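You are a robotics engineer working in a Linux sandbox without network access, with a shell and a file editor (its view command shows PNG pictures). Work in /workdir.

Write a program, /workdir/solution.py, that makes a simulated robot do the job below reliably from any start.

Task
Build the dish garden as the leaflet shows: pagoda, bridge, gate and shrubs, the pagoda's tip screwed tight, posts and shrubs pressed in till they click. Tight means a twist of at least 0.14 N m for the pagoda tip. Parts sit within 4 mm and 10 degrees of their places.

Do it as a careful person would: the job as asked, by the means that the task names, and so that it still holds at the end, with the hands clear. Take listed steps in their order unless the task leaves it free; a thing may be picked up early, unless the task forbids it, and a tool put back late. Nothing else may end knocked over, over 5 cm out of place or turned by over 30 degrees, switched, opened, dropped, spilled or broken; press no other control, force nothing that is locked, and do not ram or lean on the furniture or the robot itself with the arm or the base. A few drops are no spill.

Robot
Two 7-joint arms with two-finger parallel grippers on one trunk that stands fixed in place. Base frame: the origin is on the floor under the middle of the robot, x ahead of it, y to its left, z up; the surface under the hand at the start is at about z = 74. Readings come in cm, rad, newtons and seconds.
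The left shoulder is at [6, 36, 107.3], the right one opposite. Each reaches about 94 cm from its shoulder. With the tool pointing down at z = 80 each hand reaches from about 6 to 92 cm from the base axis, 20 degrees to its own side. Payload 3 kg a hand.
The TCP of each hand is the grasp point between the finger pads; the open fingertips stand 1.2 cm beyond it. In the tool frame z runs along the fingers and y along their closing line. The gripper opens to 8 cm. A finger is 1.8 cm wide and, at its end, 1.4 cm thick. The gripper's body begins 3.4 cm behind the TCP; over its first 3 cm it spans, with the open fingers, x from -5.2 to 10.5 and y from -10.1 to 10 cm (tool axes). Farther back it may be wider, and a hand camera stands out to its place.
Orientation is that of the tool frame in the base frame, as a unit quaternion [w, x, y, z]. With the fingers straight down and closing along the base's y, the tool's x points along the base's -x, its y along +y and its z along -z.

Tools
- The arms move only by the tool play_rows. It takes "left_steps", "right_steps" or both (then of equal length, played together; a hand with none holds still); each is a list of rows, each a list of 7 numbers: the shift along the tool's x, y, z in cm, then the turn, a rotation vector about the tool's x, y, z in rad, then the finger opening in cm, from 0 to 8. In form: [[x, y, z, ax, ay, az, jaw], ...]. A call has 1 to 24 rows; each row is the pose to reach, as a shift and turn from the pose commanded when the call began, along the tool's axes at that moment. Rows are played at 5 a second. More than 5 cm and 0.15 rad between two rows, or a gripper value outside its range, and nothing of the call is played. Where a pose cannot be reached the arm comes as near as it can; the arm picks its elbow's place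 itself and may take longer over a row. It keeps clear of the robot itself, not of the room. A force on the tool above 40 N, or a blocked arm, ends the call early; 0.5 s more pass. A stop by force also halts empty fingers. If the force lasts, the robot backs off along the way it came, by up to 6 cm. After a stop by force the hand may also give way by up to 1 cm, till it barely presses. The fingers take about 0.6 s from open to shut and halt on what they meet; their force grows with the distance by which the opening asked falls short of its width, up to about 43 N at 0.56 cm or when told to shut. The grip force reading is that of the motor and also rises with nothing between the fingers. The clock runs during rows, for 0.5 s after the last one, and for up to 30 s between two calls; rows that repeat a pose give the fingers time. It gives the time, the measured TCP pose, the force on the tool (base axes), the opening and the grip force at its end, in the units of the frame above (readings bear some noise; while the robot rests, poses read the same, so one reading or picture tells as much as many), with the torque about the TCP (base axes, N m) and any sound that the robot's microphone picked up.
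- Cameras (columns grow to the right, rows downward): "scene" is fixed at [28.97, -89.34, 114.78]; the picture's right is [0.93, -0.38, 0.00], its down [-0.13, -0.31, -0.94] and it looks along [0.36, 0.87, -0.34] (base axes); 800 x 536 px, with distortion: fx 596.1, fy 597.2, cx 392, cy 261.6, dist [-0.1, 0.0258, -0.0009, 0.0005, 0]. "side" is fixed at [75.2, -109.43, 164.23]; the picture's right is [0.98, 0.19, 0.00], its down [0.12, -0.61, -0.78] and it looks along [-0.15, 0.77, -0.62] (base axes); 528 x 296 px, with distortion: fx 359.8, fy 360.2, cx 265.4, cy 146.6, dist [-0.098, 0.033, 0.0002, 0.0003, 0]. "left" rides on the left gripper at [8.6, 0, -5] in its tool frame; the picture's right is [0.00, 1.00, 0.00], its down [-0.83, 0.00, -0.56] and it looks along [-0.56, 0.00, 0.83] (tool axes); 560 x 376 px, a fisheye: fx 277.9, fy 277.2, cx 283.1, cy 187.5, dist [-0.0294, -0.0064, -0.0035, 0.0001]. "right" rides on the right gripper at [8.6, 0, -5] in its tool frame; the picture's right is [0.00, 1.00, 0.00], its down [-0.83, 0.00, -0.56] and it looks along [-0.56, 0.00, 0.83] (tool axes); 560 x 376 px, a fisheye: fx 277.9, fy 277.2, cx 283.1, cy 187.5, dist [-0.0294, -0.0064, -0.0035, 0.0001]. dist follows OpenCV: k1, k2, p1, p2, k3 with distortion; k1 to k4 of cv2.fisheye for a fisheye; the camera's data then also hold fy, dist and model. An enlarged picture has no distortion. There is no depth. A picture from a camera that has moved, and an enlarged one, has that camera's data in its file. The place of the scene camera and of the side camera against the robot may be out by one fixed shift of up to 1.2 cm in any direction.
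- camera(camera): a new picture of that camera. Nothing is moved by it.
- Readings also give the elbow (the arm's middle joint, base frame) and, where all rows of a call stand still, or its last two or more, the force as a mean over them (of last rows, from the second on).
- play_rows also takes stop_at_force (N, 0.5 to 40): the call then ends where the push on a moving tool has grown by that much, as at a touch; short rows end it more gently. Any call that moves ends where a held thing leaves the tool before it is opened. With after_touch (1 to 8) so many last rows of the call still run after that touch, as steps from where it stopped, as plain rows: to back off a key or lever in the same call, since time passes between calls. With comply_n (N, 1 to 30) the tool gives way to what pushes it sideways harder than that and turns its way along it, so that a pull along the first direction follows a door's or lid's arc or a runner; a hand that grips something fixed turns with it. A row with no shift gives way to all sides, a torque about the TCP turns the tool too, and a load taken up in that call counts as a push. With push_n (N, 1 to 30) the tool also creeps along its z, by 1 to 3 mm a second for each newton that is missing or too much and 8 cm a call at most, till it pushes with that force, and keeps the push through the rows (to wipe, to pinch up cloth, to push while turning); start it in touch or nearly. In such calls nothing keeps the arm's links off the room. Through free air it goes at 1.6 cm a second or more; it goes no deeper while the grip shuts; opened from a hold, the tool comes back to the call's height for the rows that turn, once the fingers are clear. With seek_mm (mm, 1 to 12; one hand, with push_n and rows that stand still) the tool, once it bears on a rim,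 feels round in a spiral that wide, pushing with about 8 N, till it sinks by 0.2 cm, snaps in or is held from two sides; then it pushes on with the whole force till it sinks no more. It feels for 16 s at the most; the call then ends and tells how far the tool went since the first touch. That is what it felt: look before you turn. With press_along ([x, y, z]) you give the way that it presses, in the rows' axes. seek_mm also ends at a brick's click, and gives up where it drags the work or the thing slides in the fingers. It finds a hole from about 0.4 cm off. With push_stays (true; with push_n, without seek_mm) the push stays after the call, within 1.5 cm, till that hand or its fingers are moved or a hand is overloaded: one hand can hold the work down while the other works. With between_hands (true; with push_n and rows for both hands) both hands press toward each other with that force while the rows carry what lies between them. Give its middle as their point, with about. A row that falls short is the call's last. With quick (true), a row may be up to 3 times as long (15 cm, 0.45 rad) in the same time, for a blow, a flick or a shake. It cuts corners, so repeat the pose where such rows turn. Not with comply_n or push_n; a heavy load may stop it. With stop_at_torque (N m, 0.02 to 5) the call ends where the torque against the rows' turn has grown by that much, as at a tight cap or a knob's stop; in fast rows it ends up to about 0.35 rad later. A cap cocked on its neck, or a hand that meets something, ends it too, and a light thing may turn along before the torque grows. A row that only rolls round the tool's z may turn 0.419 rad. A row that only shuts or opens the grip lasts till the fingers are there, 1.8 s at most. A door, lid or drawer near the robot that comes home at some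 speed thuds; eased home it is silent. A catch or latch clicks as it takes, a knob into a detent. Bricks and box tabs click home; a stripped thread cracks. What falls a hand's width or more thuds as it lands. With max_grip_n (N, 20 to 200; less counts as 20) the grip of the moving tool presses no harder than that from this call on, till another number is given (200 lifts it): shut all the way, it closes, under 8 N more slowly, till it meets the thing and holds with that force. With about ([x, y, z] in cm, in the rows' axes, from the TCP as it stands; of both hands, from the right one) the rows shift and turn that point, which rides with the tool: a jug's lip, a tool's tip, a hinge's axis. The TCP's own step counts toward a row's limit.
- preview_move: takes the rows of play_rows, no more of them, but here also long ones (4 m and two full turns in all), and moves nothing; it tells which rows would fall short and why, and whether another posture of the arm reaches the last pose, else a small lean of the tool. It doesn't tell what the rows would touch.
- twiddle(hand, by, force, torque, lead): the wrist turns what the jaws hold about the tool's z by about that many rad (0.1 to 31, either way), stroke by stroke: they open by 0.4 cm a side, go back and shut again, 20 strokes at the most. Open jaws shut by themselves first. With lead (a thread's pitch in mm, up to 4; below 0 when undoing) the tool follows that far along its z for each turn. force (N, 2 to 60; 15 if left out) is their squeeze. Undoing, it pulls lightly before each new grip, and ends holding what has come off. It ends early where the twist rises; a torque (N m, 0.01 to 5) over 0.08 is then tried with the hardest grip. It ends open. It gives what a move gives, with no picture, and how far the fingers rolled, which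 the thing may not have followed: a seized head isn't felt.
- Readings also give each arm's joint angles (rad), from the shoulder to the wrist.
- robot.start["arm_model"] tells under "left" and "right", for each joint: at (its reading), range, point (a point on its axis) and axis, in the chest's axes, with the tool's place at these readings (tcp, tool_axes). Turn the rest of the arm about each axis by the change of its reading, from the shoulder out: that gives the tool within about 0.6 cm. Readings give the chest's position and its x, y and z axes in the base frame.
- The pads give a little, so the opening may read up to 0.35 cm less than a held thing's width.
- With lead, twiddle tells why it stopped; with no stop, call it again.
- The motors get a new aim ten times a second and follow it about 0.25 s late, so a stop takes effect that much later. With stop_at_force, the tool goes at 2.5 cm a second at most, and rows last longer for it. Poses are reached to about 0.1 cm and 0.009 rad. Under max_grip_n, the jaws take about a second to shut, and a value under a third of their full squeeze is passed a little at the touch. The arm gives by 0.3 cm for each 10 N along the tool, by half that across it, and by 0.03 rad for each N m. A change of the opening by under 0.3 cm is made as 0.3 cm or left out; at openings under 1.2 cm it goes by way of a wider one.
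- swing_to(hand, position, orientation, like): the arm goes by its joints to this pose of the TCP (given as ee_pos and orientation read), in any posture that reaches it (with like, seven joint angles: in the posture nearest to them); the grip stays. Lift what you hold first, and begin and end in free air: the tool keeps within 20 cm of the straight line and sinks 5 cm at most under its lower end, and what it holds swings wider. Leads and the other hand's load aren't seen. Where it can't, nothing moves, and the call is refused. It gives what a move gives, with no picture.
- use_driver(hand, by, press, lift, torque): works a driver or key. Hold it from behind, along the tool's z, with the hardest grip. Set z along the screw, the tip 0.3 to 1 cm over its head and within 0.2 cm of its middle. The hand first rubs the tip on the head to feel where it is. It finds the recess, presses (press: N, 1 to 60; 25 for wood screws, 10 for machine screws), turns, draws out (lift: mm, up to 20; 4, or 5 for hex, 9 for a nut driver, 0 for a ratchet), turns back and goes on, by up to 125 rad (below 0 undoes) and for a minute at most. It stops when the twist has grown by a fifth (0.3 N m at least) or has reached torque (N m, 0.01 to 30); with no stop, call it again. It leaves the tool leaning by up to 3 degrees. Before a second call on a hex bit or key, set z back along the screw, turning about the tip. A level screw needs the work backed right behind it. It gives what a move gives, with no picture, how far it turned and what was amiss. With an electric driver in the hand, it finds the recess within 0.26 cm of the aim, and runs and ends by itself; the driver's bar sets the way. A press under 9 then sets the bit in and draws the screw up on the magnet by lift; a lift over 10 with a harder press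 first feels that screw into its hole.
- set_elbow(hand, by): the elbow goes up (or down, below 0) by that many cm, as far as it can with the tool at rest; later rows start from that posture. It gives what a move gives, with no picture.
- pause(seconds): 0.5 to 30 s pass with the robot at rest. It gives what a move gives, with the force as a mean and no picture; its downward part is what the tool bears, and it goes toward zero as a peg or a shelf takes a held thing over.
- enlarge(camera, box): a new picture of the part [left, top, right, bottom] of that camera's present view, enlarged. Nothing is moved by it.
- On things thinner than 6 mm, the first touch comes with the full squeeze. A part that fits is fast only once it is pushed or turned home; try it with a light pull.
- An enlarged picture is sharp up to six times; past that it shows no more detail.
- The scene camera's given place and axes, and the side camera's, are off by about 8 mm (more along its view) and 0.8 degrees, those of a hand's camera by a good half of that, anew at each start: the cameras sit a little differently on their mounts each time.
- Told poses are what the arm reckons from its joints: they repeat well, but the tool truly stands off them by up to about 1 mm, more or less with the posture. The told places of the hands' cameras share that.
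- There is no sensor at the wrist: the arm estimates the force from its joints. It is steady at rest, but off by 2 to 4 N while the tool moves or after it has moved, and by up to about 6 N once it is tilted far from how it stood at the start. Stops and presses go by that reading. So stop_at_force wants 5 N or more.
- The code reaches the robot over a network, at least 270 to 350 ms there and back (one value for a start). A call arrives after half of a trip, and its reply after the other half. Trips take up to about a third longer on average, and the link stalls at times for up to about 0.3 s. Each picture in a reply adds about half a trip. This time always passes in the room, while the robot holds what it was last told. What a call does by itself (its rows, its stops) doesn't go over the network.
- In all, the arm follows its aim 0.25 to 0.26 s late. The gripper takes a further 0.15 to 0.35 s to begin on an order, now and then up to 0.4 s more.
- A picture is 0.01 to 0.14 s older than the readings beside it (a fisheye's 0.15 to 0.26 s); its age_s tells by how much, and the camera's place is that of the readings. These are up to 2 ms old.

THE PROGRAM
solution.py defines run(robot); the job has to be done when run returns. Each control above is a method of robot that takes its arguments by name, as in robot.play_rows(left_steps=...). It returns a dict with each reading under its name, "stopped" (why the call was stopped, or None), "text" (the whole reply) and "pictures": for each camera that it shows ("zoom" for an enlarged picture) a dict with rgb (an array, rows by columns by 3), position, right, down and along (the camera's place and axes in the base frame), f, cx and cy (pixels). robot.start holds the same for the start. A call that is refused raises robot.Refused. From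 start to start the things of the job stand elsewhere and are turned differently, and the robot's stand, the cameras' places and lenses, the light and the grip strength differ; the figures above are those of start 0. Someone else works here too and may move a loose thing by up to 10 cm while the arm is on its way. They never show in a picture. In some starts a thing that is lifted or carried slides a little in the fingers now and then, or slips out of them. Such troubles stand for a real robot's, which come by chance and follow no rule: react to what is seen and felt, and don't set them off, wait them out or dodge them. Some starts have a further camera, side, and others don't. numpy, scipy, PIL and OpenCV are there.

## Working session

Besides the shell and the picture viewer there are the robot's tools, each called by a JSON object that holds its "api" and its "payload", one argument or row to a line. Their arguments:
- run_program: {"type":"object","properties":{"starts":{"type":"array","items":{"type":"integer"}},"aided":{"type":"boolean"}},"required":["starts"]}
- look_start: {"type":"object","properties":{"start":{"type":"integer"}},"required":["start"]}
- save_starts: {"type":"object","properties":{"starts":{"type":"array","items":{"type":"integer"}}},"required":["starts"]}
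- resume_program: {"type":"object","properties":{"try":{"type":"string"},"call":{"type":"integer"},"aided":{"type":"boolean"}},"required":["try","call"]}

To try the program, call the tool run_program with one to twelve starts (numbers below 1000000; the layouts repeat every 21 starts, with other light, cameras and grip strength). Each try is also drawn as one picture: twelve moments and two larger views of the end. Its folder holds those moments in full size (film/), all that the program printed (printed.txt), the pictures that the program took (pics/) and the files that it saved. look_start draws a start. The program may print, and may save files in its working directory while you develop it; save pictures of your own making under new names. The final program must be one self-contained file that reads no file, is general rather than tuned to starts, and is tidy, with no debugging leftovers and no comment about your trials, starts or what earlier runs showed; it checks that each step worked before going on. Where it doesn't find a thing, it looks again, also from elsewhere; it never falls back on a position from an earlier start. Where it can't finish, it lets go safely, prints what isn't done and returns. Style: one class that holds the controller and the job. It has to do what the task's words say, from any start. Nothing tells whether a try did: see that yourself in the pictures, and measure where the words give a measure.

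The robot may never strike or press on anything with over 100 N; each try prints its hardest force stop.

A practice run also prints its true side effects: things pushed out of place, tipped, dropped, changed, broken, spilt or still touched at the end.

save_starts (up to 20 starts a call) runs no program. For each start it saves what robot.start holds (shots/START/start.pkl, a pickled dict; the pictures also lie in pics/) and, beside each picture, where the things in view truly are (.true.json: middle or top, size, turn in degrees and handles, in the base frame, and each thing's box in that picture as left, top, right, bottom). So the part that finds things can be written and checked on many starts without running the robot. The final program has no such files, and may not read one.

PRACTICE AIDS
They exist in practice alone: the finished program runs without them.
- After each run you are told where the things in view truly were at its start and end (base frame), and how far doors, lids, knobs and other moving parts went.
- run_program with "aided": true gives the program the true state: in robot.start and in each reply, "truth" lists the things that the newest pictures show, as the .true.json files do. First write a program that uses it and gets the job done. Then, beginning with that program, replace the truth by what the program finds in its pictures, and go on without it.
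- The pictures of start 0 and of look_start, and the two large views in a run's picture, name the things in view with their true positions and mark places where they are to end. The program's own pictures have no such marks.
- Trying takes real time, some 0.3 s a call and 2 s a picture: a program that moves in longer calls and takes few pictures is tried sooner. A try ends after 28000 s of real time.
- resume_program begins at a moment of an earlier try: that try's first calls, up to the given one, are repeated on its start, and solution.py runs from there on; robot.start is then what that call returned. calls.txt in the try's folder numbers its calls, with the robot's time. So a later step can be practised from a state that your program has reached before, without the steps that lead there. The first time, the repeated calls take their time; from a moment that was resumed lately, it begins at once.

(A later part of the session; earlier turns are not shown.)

```bash
cd /workdir && ls && cat p1_geometry.py p2_shapes.py
```

```text
ba.py
ba2.py
build.py
dev.py
dishviews.pkl
eye0.pkl
lib0.py
m1.py
m2.py
m3.py
m4.py
mont.py
ortho.py
p1_geometry.py
p2_shapes.py
p3_vision.py
p4_arm.py
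p5_kinds.py
pics
runs
shots
solution.py
start0
t1.py
t2.py
t_clear.py
tr.py
v
x_a.py
x_b.py
x_const.py
x_core.py
x_g.py
x_kin.py
"""Build the dish garden: pagoda, bridge, shrubs and gate, in the leaflet's order.

Lengths are in cm. A pose is a 4 x 4 matrix. Things are found by their colour and then measured by
fitting their known edges to the pictures of the hand cameras, which are calibrated on the dish.
"""
import itertools
from types import SimpleNamespace

import cv2
import numpy as np
from scipy import ndimage
from scipy.spatial.transform import Rotation

X, Y, Z = np.eye(3)
HANDS = ("left", "right")
TABLE = 74.0

# The dish in its own frame: x runs toward the pagoda's end, y away from the name plate.
LAWN, ROD_TOP = 3.3, 16.92
ROD, BRIDGE = (8.5, 4.0), (-1.0, -3.5)
SHRUB_SOCKETS = ((-2.0, 5.8), (-10.0, 6.0), (10.8, -5.5))
POST_SOCKETS = ((-10.0, -0.4), (-10.0, -6.6))


# ------------------------------------------------------------------------------------ poses

def pose(position=(0, 0, 0), rotvec=(0, 0, 0)):
    T = np.eye(4)
    T[:3, :3] = cv2.Rodrigues(np.asarray(rotvec, float))[0]
    T[:3, 3] = position
    return T


def shift(x=0.0, y=0.0, z=0.0):
    return pose((x, y, z))


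def turn(axis, degrees):
    return pose(rotvec=np.asarray(axis, float) * np.radians(degrees))


def flat(x, y, z, yaw):
    return pose((x, y, z), Z * np.radians(yaw))


def moved(T, by):
    """The pose T shifted along the axes of its parent frame."""
    return pose(by) @ T


def inv(T):
    out = np.eye(4)
    out[:3, :3] = T[:3, :3].T
    out[:3, 3] = -T[:3, :3].T @ T[:3, 3]
    return out


def carry(T, points):
    return np.asarray(points, float) @ T[:3, :3].T + T[:3, 3]


def rotvec_of(T):
    return Rotation.from_matrix(T[:3, :3]).as_rotvec()


def yaw_of(T):
    return np.degrees(np.arctan2(T[1, 0], T[0, 0]))


def unit(v):
    v = np.asarray(v, float)
    return v / (np.linalg.norm(v, axis=-1, keepdims=True) + 1e-12)


def angle(a, b):
    return np.degrees(np.arccos(np.clip(unit(a) @ unit(b), -1, 1)))


def swing(a, b):
    """The smallest rotation that takes direction a to direction b."""
    return turn(unit(np.cross(a, b)), angle(a, b))


def gap(A, B):
    return np.linalg.norm(A[:3, 3] - B[:3, 3])


def twist(A, B):
    return np.degrees(np.linalg.norm(rotvec_of(inv(A) @ B)))


def blend(A, B, share):
    return pose((B[:3, 3] - A[:3, 3]) * share) @ A @ pose(rotvec=rotvec_of(inv(A) @ B) * share)


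DOWN = turn(Y, 180)
LEAFLET_FACE = shift(z=0.35) @ turn(X, 60.1)


# ----------------------------------------------------------------------------------- shapes
# A shape is a list of edges (two ends, the normals of the two faces beside it, and whether it
# shows only as an outline) with a list of convex solids (face planes) that hide what is behind.

def oblong(width, depth, z, x=0.0, y=0.0):
    return np.array([[x + i * width / 2, y + j * depth / 2, z] for i, j in ((1, -1), (1, 1), (-1, 1), (-1, -1))])


def circle(radius, z, x=0.0, y=0.0, sides=36):
    a = (np.arange(sides) + 0.5) * 2 * np.pi / sides
    return np.c_[x + radius * np.cos(a), y + radius * np.sin(a), np.full(sides, z)]


def loft(rings, creases=None, round_=False):
    """A solid through a stack of convex rings; only the rings in creases are sharp edges."""
    rings = [np.asarray(r, float) for r in rings]
    nexts = [np.roll(r, -1, 0) for r in rings]
    up = unit(np.cross(rings[0][1] - rings[0][0], rings[0][2] - rings[0][1]))
    ends = np.tile(up, (len(rings[0]), 1))
    faces = [-ends] + [unit(np.cross(n - r, s - r)) for r, n, s in zip(rings, nexts, rings[1:])] + [ends]
    edges, solids = [], []
    for k, (ring, after) in enumerate(zip(rings, nexts)):
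        soft = creases is not None and k not in creases
        edges += [(*edge, soft) for edge in zip(ring, after, faces[k], faces[k + 1])]
    for low, high, sides in zip(rings, rings[1:], faces[1:]):
        edges += [(*edge, round_) for edge in zip(low, high, sides, np.roll(sides, 1, 0))]
        solids.append(np.r_[np.c_[sides, (sides * low).sum(1)], [[*-up, -up @ low[0]], [*up, up @ high[0]]]])
    return edges, solids


def block(width, depth, low, high, x=0.0, y=0.0):
    return loft([oblong(width, depth, low, x, y), oblong(width, depth, high, x, y)])


def lathe(profile, creases=None, x=0.0, y=0.0):
    return loft([circle(r, z, x, y) for r, z in profile], creases, round_=True)


def drawn(points, normal=Z, closed=True):
    """Lines on a face: the rim of a hole or the border of a painted patch."""
    points = np.asarray(points, float)
    pairs = list(zip(points, np.roll(points, -1, 0)))
    return [(a, b, normal, normal, False) for a, b in (pairs if closed else pairs[:-1])], []


def placed(T, shape):
    R = T[:3, :3]
    edges = [(carry(T, a), carry(T, b), R @ m, R @ n, soft) for a, b, m, n, soft in shape[0]]
    return edges, [place_solid(T, planes) for planes in shape[1]]


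def place_solid(T, planes):
    normals = planes[:, :3] @ T[:3, :3].T
    return np.c_[normals, planes[:, 3] + normals @ T[:3, 3]]


def model(shapes, step=0.15, rough=()):
    """Points along the edges of some shapes; the outline of the rough ones counts for less."""
    rows, solids = [], []
    for index, (edges, hulls) in enumerate(list(shapes) + list(rough)):
        solids += hulls
        for a, b, m, n, soft in edges:
            count = max(1, int(np.linalg.norm(b - a) / step))
            slack = 0.25 if index >= len(shapes) else 0.0
            rows += [np.r_[a + (b - a) * (i + 0.5) / count, unit(b - a), m, n, soft, slack] for i in range(count)]
    rows = np.array(rows)
    return SimpleNamespace(points=rows[:, :3], along=rows[:, 3:6], face_a=rows[:, 6:9], face_b=rows[:, 9:12],
                           soft=rows[:, 12] > 0, slack=rows[:, 13], solids=solids,
                           middle=(rows[:, :3].min(0) + rows[:, :3].max(0)) / 2)


def storey_shapes(width, low, high):
    side, half = width / 2 + 0.02, 0.175 * width
    sill, top = low + 0.15 * (high - low), low + 0.75 * (high - low)
    pane = drawn([[side, -half, sill], [side, half, sill], [side, half, top], [side, -half, top]], X)
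    return [block(width, width, low, high), drawn(oblong(0.88, 0.88, high)), drawn(oblong(0.88, 0.88, low), -Z),
            *(placed(turn(Z, 90 * k), pane) for k in range(4))]


def plinth_shapes():
    return [block(4.8, 4.8, 0, 1.4), drawn(oblong(0.88, 0.88, 0), -Z), *storey_shapes(3.6, 1.4, 3.4)]


def roof_shapes(width, ridge, height):
    rings = [oblong(width, width, 0), oblong(width, width, 0.9), oblong(ridge, ridge, height)]
    return [loft(rings), drawn(oblong(0.88, 0.88, height)), drawn(oblong(0.88, 0.88, 0), -Z)]


def tip_shapes():
    return [lathe([(1.08, 0), (1.08, 1.3), (0.59, 1.6)], (0, 1)), drawn(circle(0.337, 0, sides=16), -Z),
            lathe([(0.59, 1.6), (0.77, 2.1), (0.286, 2.84), (0.097, 3.61)], (3,))]


def deck_shapes():
    def top(x):
        return 2.4 - 1.32 * (x / 5) ** 2
    side = np.array([[-5, 0, 0], [5, 0, 0], *([x, 0, top(x)] for x in np.linspace(5, -5, 15))])
    span = np.linspace(-2.385, 2.385, 7)
    ends = [drawn([[x, -2.5, 0], [x, 2.5, 0], [x, 2.5, 1.08], [x, -2.5, 1.08]], X * np.sign(x)) for x in (-5, 5)]
    slots = [drawn([[x, y - 0.28, top(x)] for x in span] + [[x, y + 0.28, top(x)] for x in span[::-1]])
             for y in (-1.7, 1.7)]
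    return [loft([side + [0, y, 0] for y in (2.5, -2.5)], round_=True), *ends, *slots]


def railing_shapes():
    def arch(x):
        return 3.92 - 0.56 * (x / 3.9) ** 2
    def rail(radius, points):
        return loft([circle(radius, 0, sides=12)[:, [2, 0, 1]] + p for p in points], (0, len(points) - 1), True)
    return [block(4.6, 0.45, 0, 1.7), rail(0.22, [[-3.6, 0, 1.83], [3.6, 0, 1.83]]),
            rail(0.24, [[x, 0, arch(x)] for x in np.linspace(-4.05, 4.05, 7)]),
            *(block(0.38, 0.44, 1.6, arch(x), x) for x in (-3.6, -1.8, 0, 1.8, 3.6))]


def post_shapes():
    return [lathe([(0.26, -1.2), (0.4, -1.03), (0.4, 0)], (0, 2)), lathe([(0.765, 0), (0.765, 1.0)]),
            lathe([(0.745, 1.0), (0.745, 6.63)]), lathe([(0.3, 6.63), (0.3, 7.53), (0.16, 7.73)], (0, 2))]


def shrub_shapes():
    return [lathe([(0.17, -1.2), (0.3, -1.02), (0.3, 0)], (0, 2)),
            lathe([(0.655, 0), (0.52, 0.35), (0.47, 0.8), (0.48, 1.3)], (0,))]


def crown_shapes():
    return [lathe([(1.9 * np.sin(a), 3.1 - 1.9 * np.cos(a)) for a in np.radians(np.arange(15, 180, 15))], ())]


def lintel_shapes():
    holes = [drawn(circle(0.363, z, x, sides=16), n) for x in (-3.1, 3.1) for z, n in ((0, -Z), (1.4, Z))]
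    return [block(10.4, 2.0, 0, 1.4), *holes]


def dish_shapes():
    shapes = [drawn(oblong(29.82, 19.82, 3.56)), drawn(oblong(28.6, 18.6, 3.56))]
    for spots, radii in ((SHRUB_SOCKETS, (0.75, 0.313)), (POST_SOCKETS, (0.85, 0.426))):
        shapes += [drawn(circle(r, LAWN, x, y, 20)) for x, y in spots for r in radii]
    for i in (-1, 1):
        shapes.append(block(0.45, 6.15, LAWN, LAWN + 0.65, BRIDGE[0] + i * 5.36, BRIDGE[1]))
        shapes += [block(1.48, 0.45, LAWN, LAWN + 0.65, BRIDGE[0] + i * 4.4, BRIDGE[1] + j * 2.85) for j in (-1, 1)]
    stud = [(0.293, 15.54), (0.293, ROD_TOP - 0.1), (0.2, ROD_TOP)]
    return shapes + [block(0.74, 0.74, LAWN, 15.34, *ROD), lathe(stud, (2,), *ROD)]


def leaflet_shapes():
    lines = [drawn([[x, 0.83, 0], [x, 27.17, 0]], closed=False) for x in np.linspace(-20.04, 20.04, 5)]
    lines += [drawn([[-20.04, y, 0], [20.04, y, 0]], closed=False) for y in np.linspace(0.83, 27.17, 4)]
    return [placed(LEAFLET_FACE, shape) for shape in (block(42.2, 30.15, -0.3, 0, y=15.075), *lines)]


def rack_shapes():
    return [block(21.05, 20.4, 0, 1.95), *(drawn(circle(0.32, 1.95, x, 7.28, 12)) for x in (-7.23, 0, 7.23))]
```

```bash
cd /workdir && cat p3_vision.py p4_arm.py
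```

```text
# ----------------------------------------------------------------------------------- vision

def project(view, points):
    x, y, z = ((np.atleast_2d(points) - view.T[:3, 3]) @ view.T[:3, :3]).T
    if view.lens == "fisheye":
        r = np.hypot(x, y) + 1e-9
        t = np.minimum(np.arctan2(r, z), 1.4)
        scale = t * np.polyval([*view.dist[::-1], 1], t * t) / r
    else:
        scale = 1 / np.maximum(z, 1e-3)
        if view.lens == "radial":
            scale = scale * np.polyval([view.dist[1], view.dist[0], 1], np.minimum((x * x + y * y) * scale ** 2, 1.5))
    return np.c_[view.cx + view.fx * x * scale, view.cy + view.fy * y * scale]


def sample(image, uv):
    """The picture's values at any array of pixel positions."""
    rows = uv.reshape(-1, 2).astype(np.float32)
    rows = np.r_[rows, np.zeros((-len(rows) % 256, 2), np.float32)].reshape(-1, 256, 2)
    values = cv2.remap(image, rows, None, cv2.INTER_LINEAR, borderMode=cv2.BORDER_REPLICATE)
    return values.reshape(-1, *image.shape[2:])[:uv.size // 2].reshape(*uv.shape[:-1], *image.shape[2:])


def hidden(eye, points, solids, depth=0.03):
    """Which points lie behind one of the convex solids as seen from the eye."""
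    out = np.zeros(len(points), bool)
    rays = points - eye
    for planes in solids:
        room = planes[:, 3] - depth - planes[:, :3] @ eye
        rate = rays @ planes[:, :3].T
        cross = room / np.where(np.abs(rate) < 1e-9, 1e-9, rate)
        enter = np.where(rate < 0, cross, 0).max(1)
        out |= np.maximum(enter, 0) < np.where(rate >= 0, cross, 1).min(1).clip(max=1)
    return out


def in_sight(view, points, margin=4):
    uv = project(view, points)
    ahead = unit(points - view.T[:3, 3]) @ view.T[:3, 2] > 0.45
    inside = ((uv >= margin) & (uv < np.array(view.rgb.shape[1::-1]) - margin)).all(1)
    return ahead & inside & ~hidden(view.T[:3, 3], points, view.screens, -0.1)


def outline(view, shape, T):
    """The edges of a model that the view should show: points, pixels and normals in the picture."""
    eye = carry(inv(T), view.T[:3, 3])
    sight = unit(eye - shape.points)
    a, b = (shape.face_a * sight).sum(1), (shape.face_b * sight).sum(1)
    rim = (a > 0) != (b > 0)
    index = np.flatnonzero(np.where(shape.soft, rim, np.maximum(a, b) > 0.08))
    index = index[np.abs((shape.along[index] * sight[index]).sum(1)) < 0.97]
    index = index[~hidden(eye, shape.points[index], shape.solids)]
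    index = index[in_sight(view, carry(T, shape.points[index]))]
    points = carry(T, shape.points[index])
    uv = project(view, points)
    along = unit(project(view, points + 0.01 * shape.along[index] @ T[:3, :3].T) - uv)
    return SimpleNamespace(index=index, points=points, uv=uv, normal=along[:, ::-1] * [1, -1], rim=rim[index])


def find_edges(view, shape, T, reach):
    """For each expected edge point, how far off the nearest strong edge lies (reach is in cm)."""
    seen = outline(view, shape, T)
    seen.slope = np.stack([((project(view, seen.points + 0.01 * e) - seen.uv) * seen.normal).sum(1) * 100
                           for e in np.eye(3)], 1)
    seen.miss = seen.weight = seen.strength = np.zeros(len(seen.index))
    if len(seen.index) == 0:
        return seen
    scale = np.linalg.norm(seen.slope, axis=1)
    slack = shape.slack[seen.index] * scale
    window = np.maximum(np.maximum(reach * scale, slack * 1.5), 1.5)
    half = min(2.0 * window.max(), 70)
    offsets = np.linspace(-half, half, 2 * int(half) + 1 if half > 12 else 49)
    line = seen.uv[:, None] + offsets[:, None] * seen.normal[:, None]
    tangent = (seen.normal[:, ::-1] * [1, -1])[:, None]
    profile = sum(sample(view.smooth, line + k * tangent) for k in (-1.5, 0, 1.5)) / 3
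    step = offsets[1] - offsets[0]
    level = ndimage.uniform_filter1d(profile.mean(2), 2 * int(8 / step) + 1, axis=1)
    change = np.linalg.norm(np.gradient(profile, step, axis=1), axis=2)
    strength = change / np.sqrt(level + 10) * view.gain
    left, mid, right = change[:, :-2], change[:, 1:-1], change[:, 2:]
    merit = np.sqrt(strength[:, 1:-1]) * np.exp(-0.5 * (offsets[1:-1] / window[:, None]) ** 2)
    best = np.where((mid >= left) & (mid >= right), merit, 0).argmax(1)
    rows = np.arange(len(best))
    l, m, r = left[rows, best], mid[rows, best], right[rows, best]
    seen.miss = offsets[best + 1] + step * np.clip(0.5 * (l - r) / np.minimum(l - 2 * m + r, -1e-6), -1, 1)
    seen.strength = strength[rows, best + 1]
    seen.close = np.abs(seen.miss) < np.maximum(1.3, 0.05 * scale) + slack
    sure = seen.strength ** 2 / (seen.strength ** 2 + 1)
    seen.weight = sure / (1 + (seen.miss / (0.5 * window)) ** 2) ** 2 / (1 + (0.03 * scale) ** 2 + slack ** 2)
    return seen


def narrowing(reach):
    return [r for r in (1.2, 0.8, 0.8, 0.5, 0.5, 0.3, 0.3, 0.2, 0.2, 0.12, 0.12, 0.07, 0.07, 0.04, 0.04) if r <= reach]


def fit(views, shape, T, spread, reach=0.3, axes=np.eye(3)):
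    """Move a model onto the edges in the views.

    spread tells how far it may shift (cm) and turn (degrees) along the three given axes.
    Returns the pose and the share of its edges that were found.
    """
    prior = 1 / (np.array(spread, float) * np.repeat([1, np.pi / 180], 3) + 1e-6) ** 2
    total, share = np.zeros(6), 0.0
    for window in narrowing(reach):
        middle = carry(T, shape.middle)
        H, b, found, expected = np.diag(prior), -prior * total, 0.0, 0
        for view in views:
            seen = find_edges(view, shape, T, window)
            if len(seen.index):
                J = np.c_[seen.slope @ axes, np.cross(seen.points - middle, seen.slope) @ axes]
                H = H + J.T @ (J * seen.weight[:, None])
                b = b + J.T @ (seen.weight * seen.miss)
                found += (seen.close * np.clip(seen.strength, 0, 1)).sum()
                expected += len(seen.index)
        step = np.linalg.solve(H, b)
        total += step
        T = pose(middle + axes @ step[:3], axes @ step[3:]) @ pose(-middle) @ T
        share = found / max(expected, 25)
    return T, share


def edge_maps(view, blur):
    """Edge strength for eight directions, widened so that a coarse search finds it."""
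    image = cv2.GaussianBlur(view.smooth, (0, 0), max(0.4 * blur, 0.5))
    gx, gy = (cv2.Sobel(image, cv2.CV_32F, *d) / 8 for d in ((1, 0), (0, 1)))
    norm = view.gain * max(0.5 * blur, 1) / np.sqrt(cv2.blur(image.mean(2), (9, 9)) + 10)
    maps = np.array([np.linalg.norm(gx * np.cos(a) + gy * np.sin(a), axis=2) * norm
                     for a in np.arange(8, dtype=np.float32) * np.float32(np.pi / 8)])
    maps = np.maximum(maps - 0.8 * np.roll(maps, 4, 0), 0)
    return np.array([cv2.GaussianBlur(m / (m + 1.5), (0, 0), max(0.5 * blur, 0.5)) for m in maps])


def search(view, shape, guesses, radius, keep=3):
    """Slide each guessed pose over the picture, level and within radius, and keep the best few."""
    middle = carry(guesses[0], shape.middle)
    scale = view.fx / np.linalg.norm(middle - view.T[:3, 3])
    pitch = max(radius / 8, 1.5 / scale)
    maps = edge_maps(view, pitch * scale)
    grid = np.array([(x, y, 0) for x, y in itertools.product(np.arange(-radius, radius + 1e-6, pitch), repeat=2)])
    slides = project(view, middle + grid) - project(view, middle)
    results = []
    for T in guesses:
        seen = outline(view, shape, T)
        if len(seen.index) < 12:
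            continue
        pick = slice(None, None, 1 + len(seen.index) // 160)
        bins = np.round(np.arctan2(seen.normal[pick, 1], seen.normal[pick, 0]) * 8 / np.pi).astype(int) % 8
        uv = np.round(seen.uv[pick] + slides[:, None]).astype(int)
        weights = np.where(seen.rim[pick], 1.0, 0.6)
        values = maps[bins, uv[..., 1].clip(0, maps.shape[1] - 1), uv[..., 0].clip(0, maps.shape[2] - 1)]
        scores = values @ weights / weights.sum()
        results.append((scores.max(), moved(T, grid[scores.argmax()])))
    return [T for _, T in sorted(results, key=lambda r: -r[0])[:keep]]


def make_view(picture, correction=np.eye(4), screens=()):
    T = np.eye(4)
    T[:3] = np.array([picture[k] for k in ("right", "down", "along", "position")], float).T
    T[:3, :3] = Rotation.from_matrix(T[:3, :3]).as_matrix()
    rgb = np.asarray(picture["rgb"])
    return SimpleNamespace(T=T @ correction, told=T, rgb=rgb, screens=list(screens), gain=2.5,
                           smooth=cv2.GaussianBlur(rgb.astype(np.float32), (0, 0), 0.9),
                           fx=picture["f"], fy=picture.get("fy", picture["f"]),
                           cx=picture["cx"] - 0.3, cy=picture["cy"] - 0.3,
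                           lens=picture.get("model", "pinhole"), dist=picture.get("dist"))


# ------------------------------------------------------------------------------------- arms

def make_arm(data, chest):
    points = np.array(data["point"]) + chest
    axes = unit(data["axis"])
    tool = np.eye(4)
    tool[:3, :3] = Rotation.from_matrix(np.array(data["tool_axes"]).T).as_matrix()
    tool[:3, 3] = np.array(data["tcp"]) + chest
    cross = np.array([np.cross(np.eye(3), a) for a in axes])
    low, high = np.array(data["range"]).T
    return SimpleNamespace(points=points, axes=axes, cross=cross, tool=tool, at=np.array(data["at"]),
                           low=low, high=high, shoulder=points[0], sign=np.sign(axes[0, 2]))


def forward(arm, joints):
    """For rows of joint angles: the tool's poses, the joints' axes and a point on each axis."""
    R, p = np.tile(np.eye(3), (len(joints), 1, 1)), np.zeros((len(joints), 3))
    axes, points = [], []
    for k, change in enumerate((joints - arm.at).T[:, :, None, None]):
        axes.append(R @ arm.axes[k])
        points.append(R @ arm.points[k] + p)
        R = R @ (np.eye(3) + np.sin(change) * arm.cross[k] + (1 - np.cos(change)) * (arm.cross[k] @ arm.cross[k]))
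        p = points[-1] - R @ arm.points[k]
    T = np.tile(np.eye(4), (len(joints), 1, 1))
    T[:, :3, :3], T[:, :3, 3] = R @ arm.tool[:3, :3], R @ arm.tool[:3, 3] + p
    return T, np.stack(axes, 1), np.stack(points, 1)


def solve(arm, targets, joints, rounds, rest=None):
    """Damped least squares from the given joints. Returns them and how far each pose is missed (cm)."""
    for count in range(rounds + 1):
        T, axes, points = forward(arm, joints)
        error = np.c_[(targets[:, :3, 3] - T[:, :3, 3]) / 100,
                      Rotation.from_matrix(targets[:, :3, :3] @ T[:, :3, :3].transpose(0, 2, 1)).as_rotvec()]
        if count == rounds:
            return joints, np.linalg.norm(error * np.repeat([100, 30], 3), axis=1)
        pull = 0 * joints if rest is None or count > rounds - 6 else 0.3 * (rest - joints) * [0, 0, 1, 0, 0.5, 0, 0]
        Jt = np.concatenate([np.cross(axes, T[:, None, :3, 3] - points) / 100, axes], 2)
        J = Jt.transpose(0, 2, 1)
        error = error - (J @ pull[..., None])[..., 0]
        step = pull + (Jt @ np.linalg.solve(J @ Jt + 2e-4 * np.eye(6), error[..., None]))[..., 0]
        step /= np.maximum(1, np.abs(step).max(1, keepdims=True) / 0.35)
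        joints = np.clip(joints + step, arm.low, arm.high)
        joints[:, 3] = np.maximum(joints[:, 3], 0.5)


def bearing(arm, point):
    return np.degrees(np.arctan2(point[1] - arm.shoulder[1], point[0] - arm.shoulder[0]))


def lean_and_spin(arm, T):
    """A tool pose as a lean away from straight down and a spin that lies within the wrist's range."""
    lean = swing(-Z, T[:3, 2])
    middle = bearing(arm, T[:3, 3]) + 45 * arm.sign
    return rotvec_of(lean), middle + (yaw_of(inv(lean) @ T @ inv(DOWN)) - middle + 180) % 360 - 180


def awkwardness(arm, joints, miss):
    """A cost for each posture; inf where it misses its pose or comes near a joint's end."""
    room = np.minimum(joints - arm.low, arm.high - joints)[:, [0, 1, 2, 4, 5, 6]].min(1)
    cost = (2 * np.maximum(0, 0.45 - joints[:, 5]) * (1 + 4 * np.abs(joints[:, 4])) + 0.5 * joints[:, 4] ** 2
            + 2 * np.maximum(0, 0.85 - joints[:, 3]) + 4 * np.maximum(0, 0.35 - room) + 0.5 * joints[:, 2] ** 4)
    return np.where((miss < 0.1) & (room > 0.06) & (np.abs(joints[:, 4]) < 1.9), cost, np.inf)


def natural(arm, targets):
    """The elbow-up posture for each tool pose, and its awkwardness."""
    targets = np.array(targets)
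    heading = np.radians([bearing(arm, T[:3, 3]) for T in targets])
    spin = np.radians([lean_and_spin(arm, T)[1] for T in targets])
    rest = np.tile([0, 0.5, 0, 1.8, 0, 0.9, 0], (len(targets), 1))
    rest[:, 0], rest[:, 6] = arm.sign * heading, arm.sign * (heading - spin)
    joints, miss = solve(arm, targets, np.clip(rest, arm.low, arm.high), 22, rest)
    return joints, awkwardness(arm, joints, miss)


def follow(arm, joints, path):
    """The postures that the arm takes along a path of rows, and their awkwardness."""
    postures, misses = [np.array([joints])], []
    for T in path:
        posture, miss = solve(arm, T[None], postures[-1], 3)
        postures.append(posture)
        misses.append(miss)
    postures = np.concatenate(postures[1:])
    return postures, awkwardness(arm, postures, np.concatenate(misses))


def line(start, end, step=4.0):
    count = int(np.ceil(max(gap(start, end) / step, twist(start, end) / 7, 1e-6)))
    return [blend(start, end, (k + 1) / count) for k in range(count)]


def route(arm, start, end, ease=1.0):
    """Poses from start to end, with the wrist spinning the way round that its range allows.

    With ease under 1 the tool is upright midway, and leans only over that share of the way at each end.
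    """
    (lean_a, spin_a), (lean_b, spin_b) = lean_and_spin(arm, start), lean_and_spin(arm, end)
    if twist(start, end) < 25:
        spin_b = spin_a + (spin_b - spin_a + 180) % 360 - 180
    leaning = np.linalg.norm(lean_b - lean_a) if ease == 1 else max(map(np.linalg.norm, (lean_a, lean_b))) / ease
    count = int(np.ceil(max(gap(start, end) / 4, (leaning + abs(np.radians(spin_b - spin_a))) / 0.13, 1e-6)))
    return [pose(start[:3, 3] + (end[:3, 3] - start[:3, 3]) * s,
                 lean_a * max(0, 1 - s / ease) + lean_b * max(0, 1 - (1 - s) / ease))
            @ turn(Z, spin_a + (spin_b - spin_a) * s) @ DOWN for s in np.arange(1, count + 1) / count]


def tool_at(point, spin=0.0, tilt=0.0):
    """A tool pose; with tilt above zero the fingers lean away from the camera, which comes down."""
    return flat(*point, spin) @ turn(Y, -tilt) @ DOWN


# -------------------------------------------------------------------------------- clearance
# A box is a pose, three half sizes and a margin that is added all round.

def box(width, depth, low, high, x=0.0, y=0.0, margin=0.0):
    return shift(x, y, (low + high) / 2), np.array([width, depth, high - low]) / 2, margin


def boxes_at(T, boxes):
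    return [(T @ B, half, margin) for B, half, margin in boxes]


def box_solid(B, half, margin=0.0):
    return place_solid(B, np.c_[np.r_[np.eye(3), -np.eye(3)], np.tile(half + margin, 2)])


def finger_boxes(jaw):
    return [part for side in (-1, 1) for part in (
        box(1.3, 1.25, -1.4, 0.85, y=side * (jaw / 2 + 0.72), margin=0.25),
        box(1.6, 2.2, -3.5, -1.8, y=side * (jaw / 2 + 1.3), margin=0.25))]


def body_boxes():
    """The palm, its motor box, the camera on its stalk, and the wrist."""
    camera = shift(9.1, 0, -8.0) @ turn(Y, 45)
    return [box(3.6, 20.0, -6.0, -3.9, margin=0.5), box(5.2, 20.0, -11.5, -6.2, margin=0.7),
            box(2.2, 6.0, -9.2, -5.3, x=-4.1, margin=0.3), *boxes_at(camera, [box(3.1, 3.1, -1.55, 1.55, margin=0.2)]),
            box(5.0, 1.0, -11.0, -9.6, x=5.0, margin=0.4), box(5.0, 3.0, -15.0, -12.0, x=5.0, margin=1.5),
            box(0.0, 0.0, -25.0, -14.0, margin=5.0)]


FOREARM = [box(0.0, 12.0, -34.0, 0.0, margin=5.8)]


def forearm_poses(arm, joints):
    _, axes, points = forward(arm, joints)
    along, across = arm.sign * axes[:, 4], axes[:, 5]
    T = np.tile(np.eye(4), (len(joints), 1, 1))
    T[:, :3] = np.stack([np.cross(across, along), across, along, points[:, 4]], 2)
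    return T


def clearance(poses, boxes, obstacles, far=3.0):
    """For each pose, the smallest gap (up to far) between the boxes that ride on it and the obstacles."""
    own, half, margin = (np.array(v) for v in zip(*boxes))
    other, other_half, other_margin = (np.array(v) for v in zip(*obstacles))
    own = np.asarray(poses)[:, None] @ own
    centres = np.einsum("mij,nkmi->nkmj", other[:, :3, :3], own[:, :, None, :3, 3] - other[:, :3, 3])
    distance = np.linalg.norm(np.maximum(np.abs(centres) - other_half, 0), axis=3)
    n, k, m = np.nonzero(distance < (np.linalg.norm(half, axis=1) + margin + far)[:, None] + other_margin)
    turned = own[n, k, :3, :3].transpose(0, 2, 1) @ other[m, :3, :3]
    crossed = np.cross(turned[:, :, None], np.eye(3)).reshape(-1, 9, 3)
    nearest = centres[n, k, m] - np.clip(centres[n, k, m], -other_half[m], other_half[m])
    axes = unit(np.concatenate([np.tile(np.eye(3), (len(n), 1, 1)), turned, crossed, nearest[:, None]], 1))
    gaps = (np.abs(axes @ centres[n, k, m, :, None]) - np.abs(axes) @ other_half[m, :, None]
            - np.abs(axes @ turned.transpose(0, 2, 1)) @ half[k, :, None]).max((1, 2), initial=-far)
    out = np.full(len(own), far)
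    np.minimum.at(out, n, gaps - margin[k] - other_margin[m])
    return out
```

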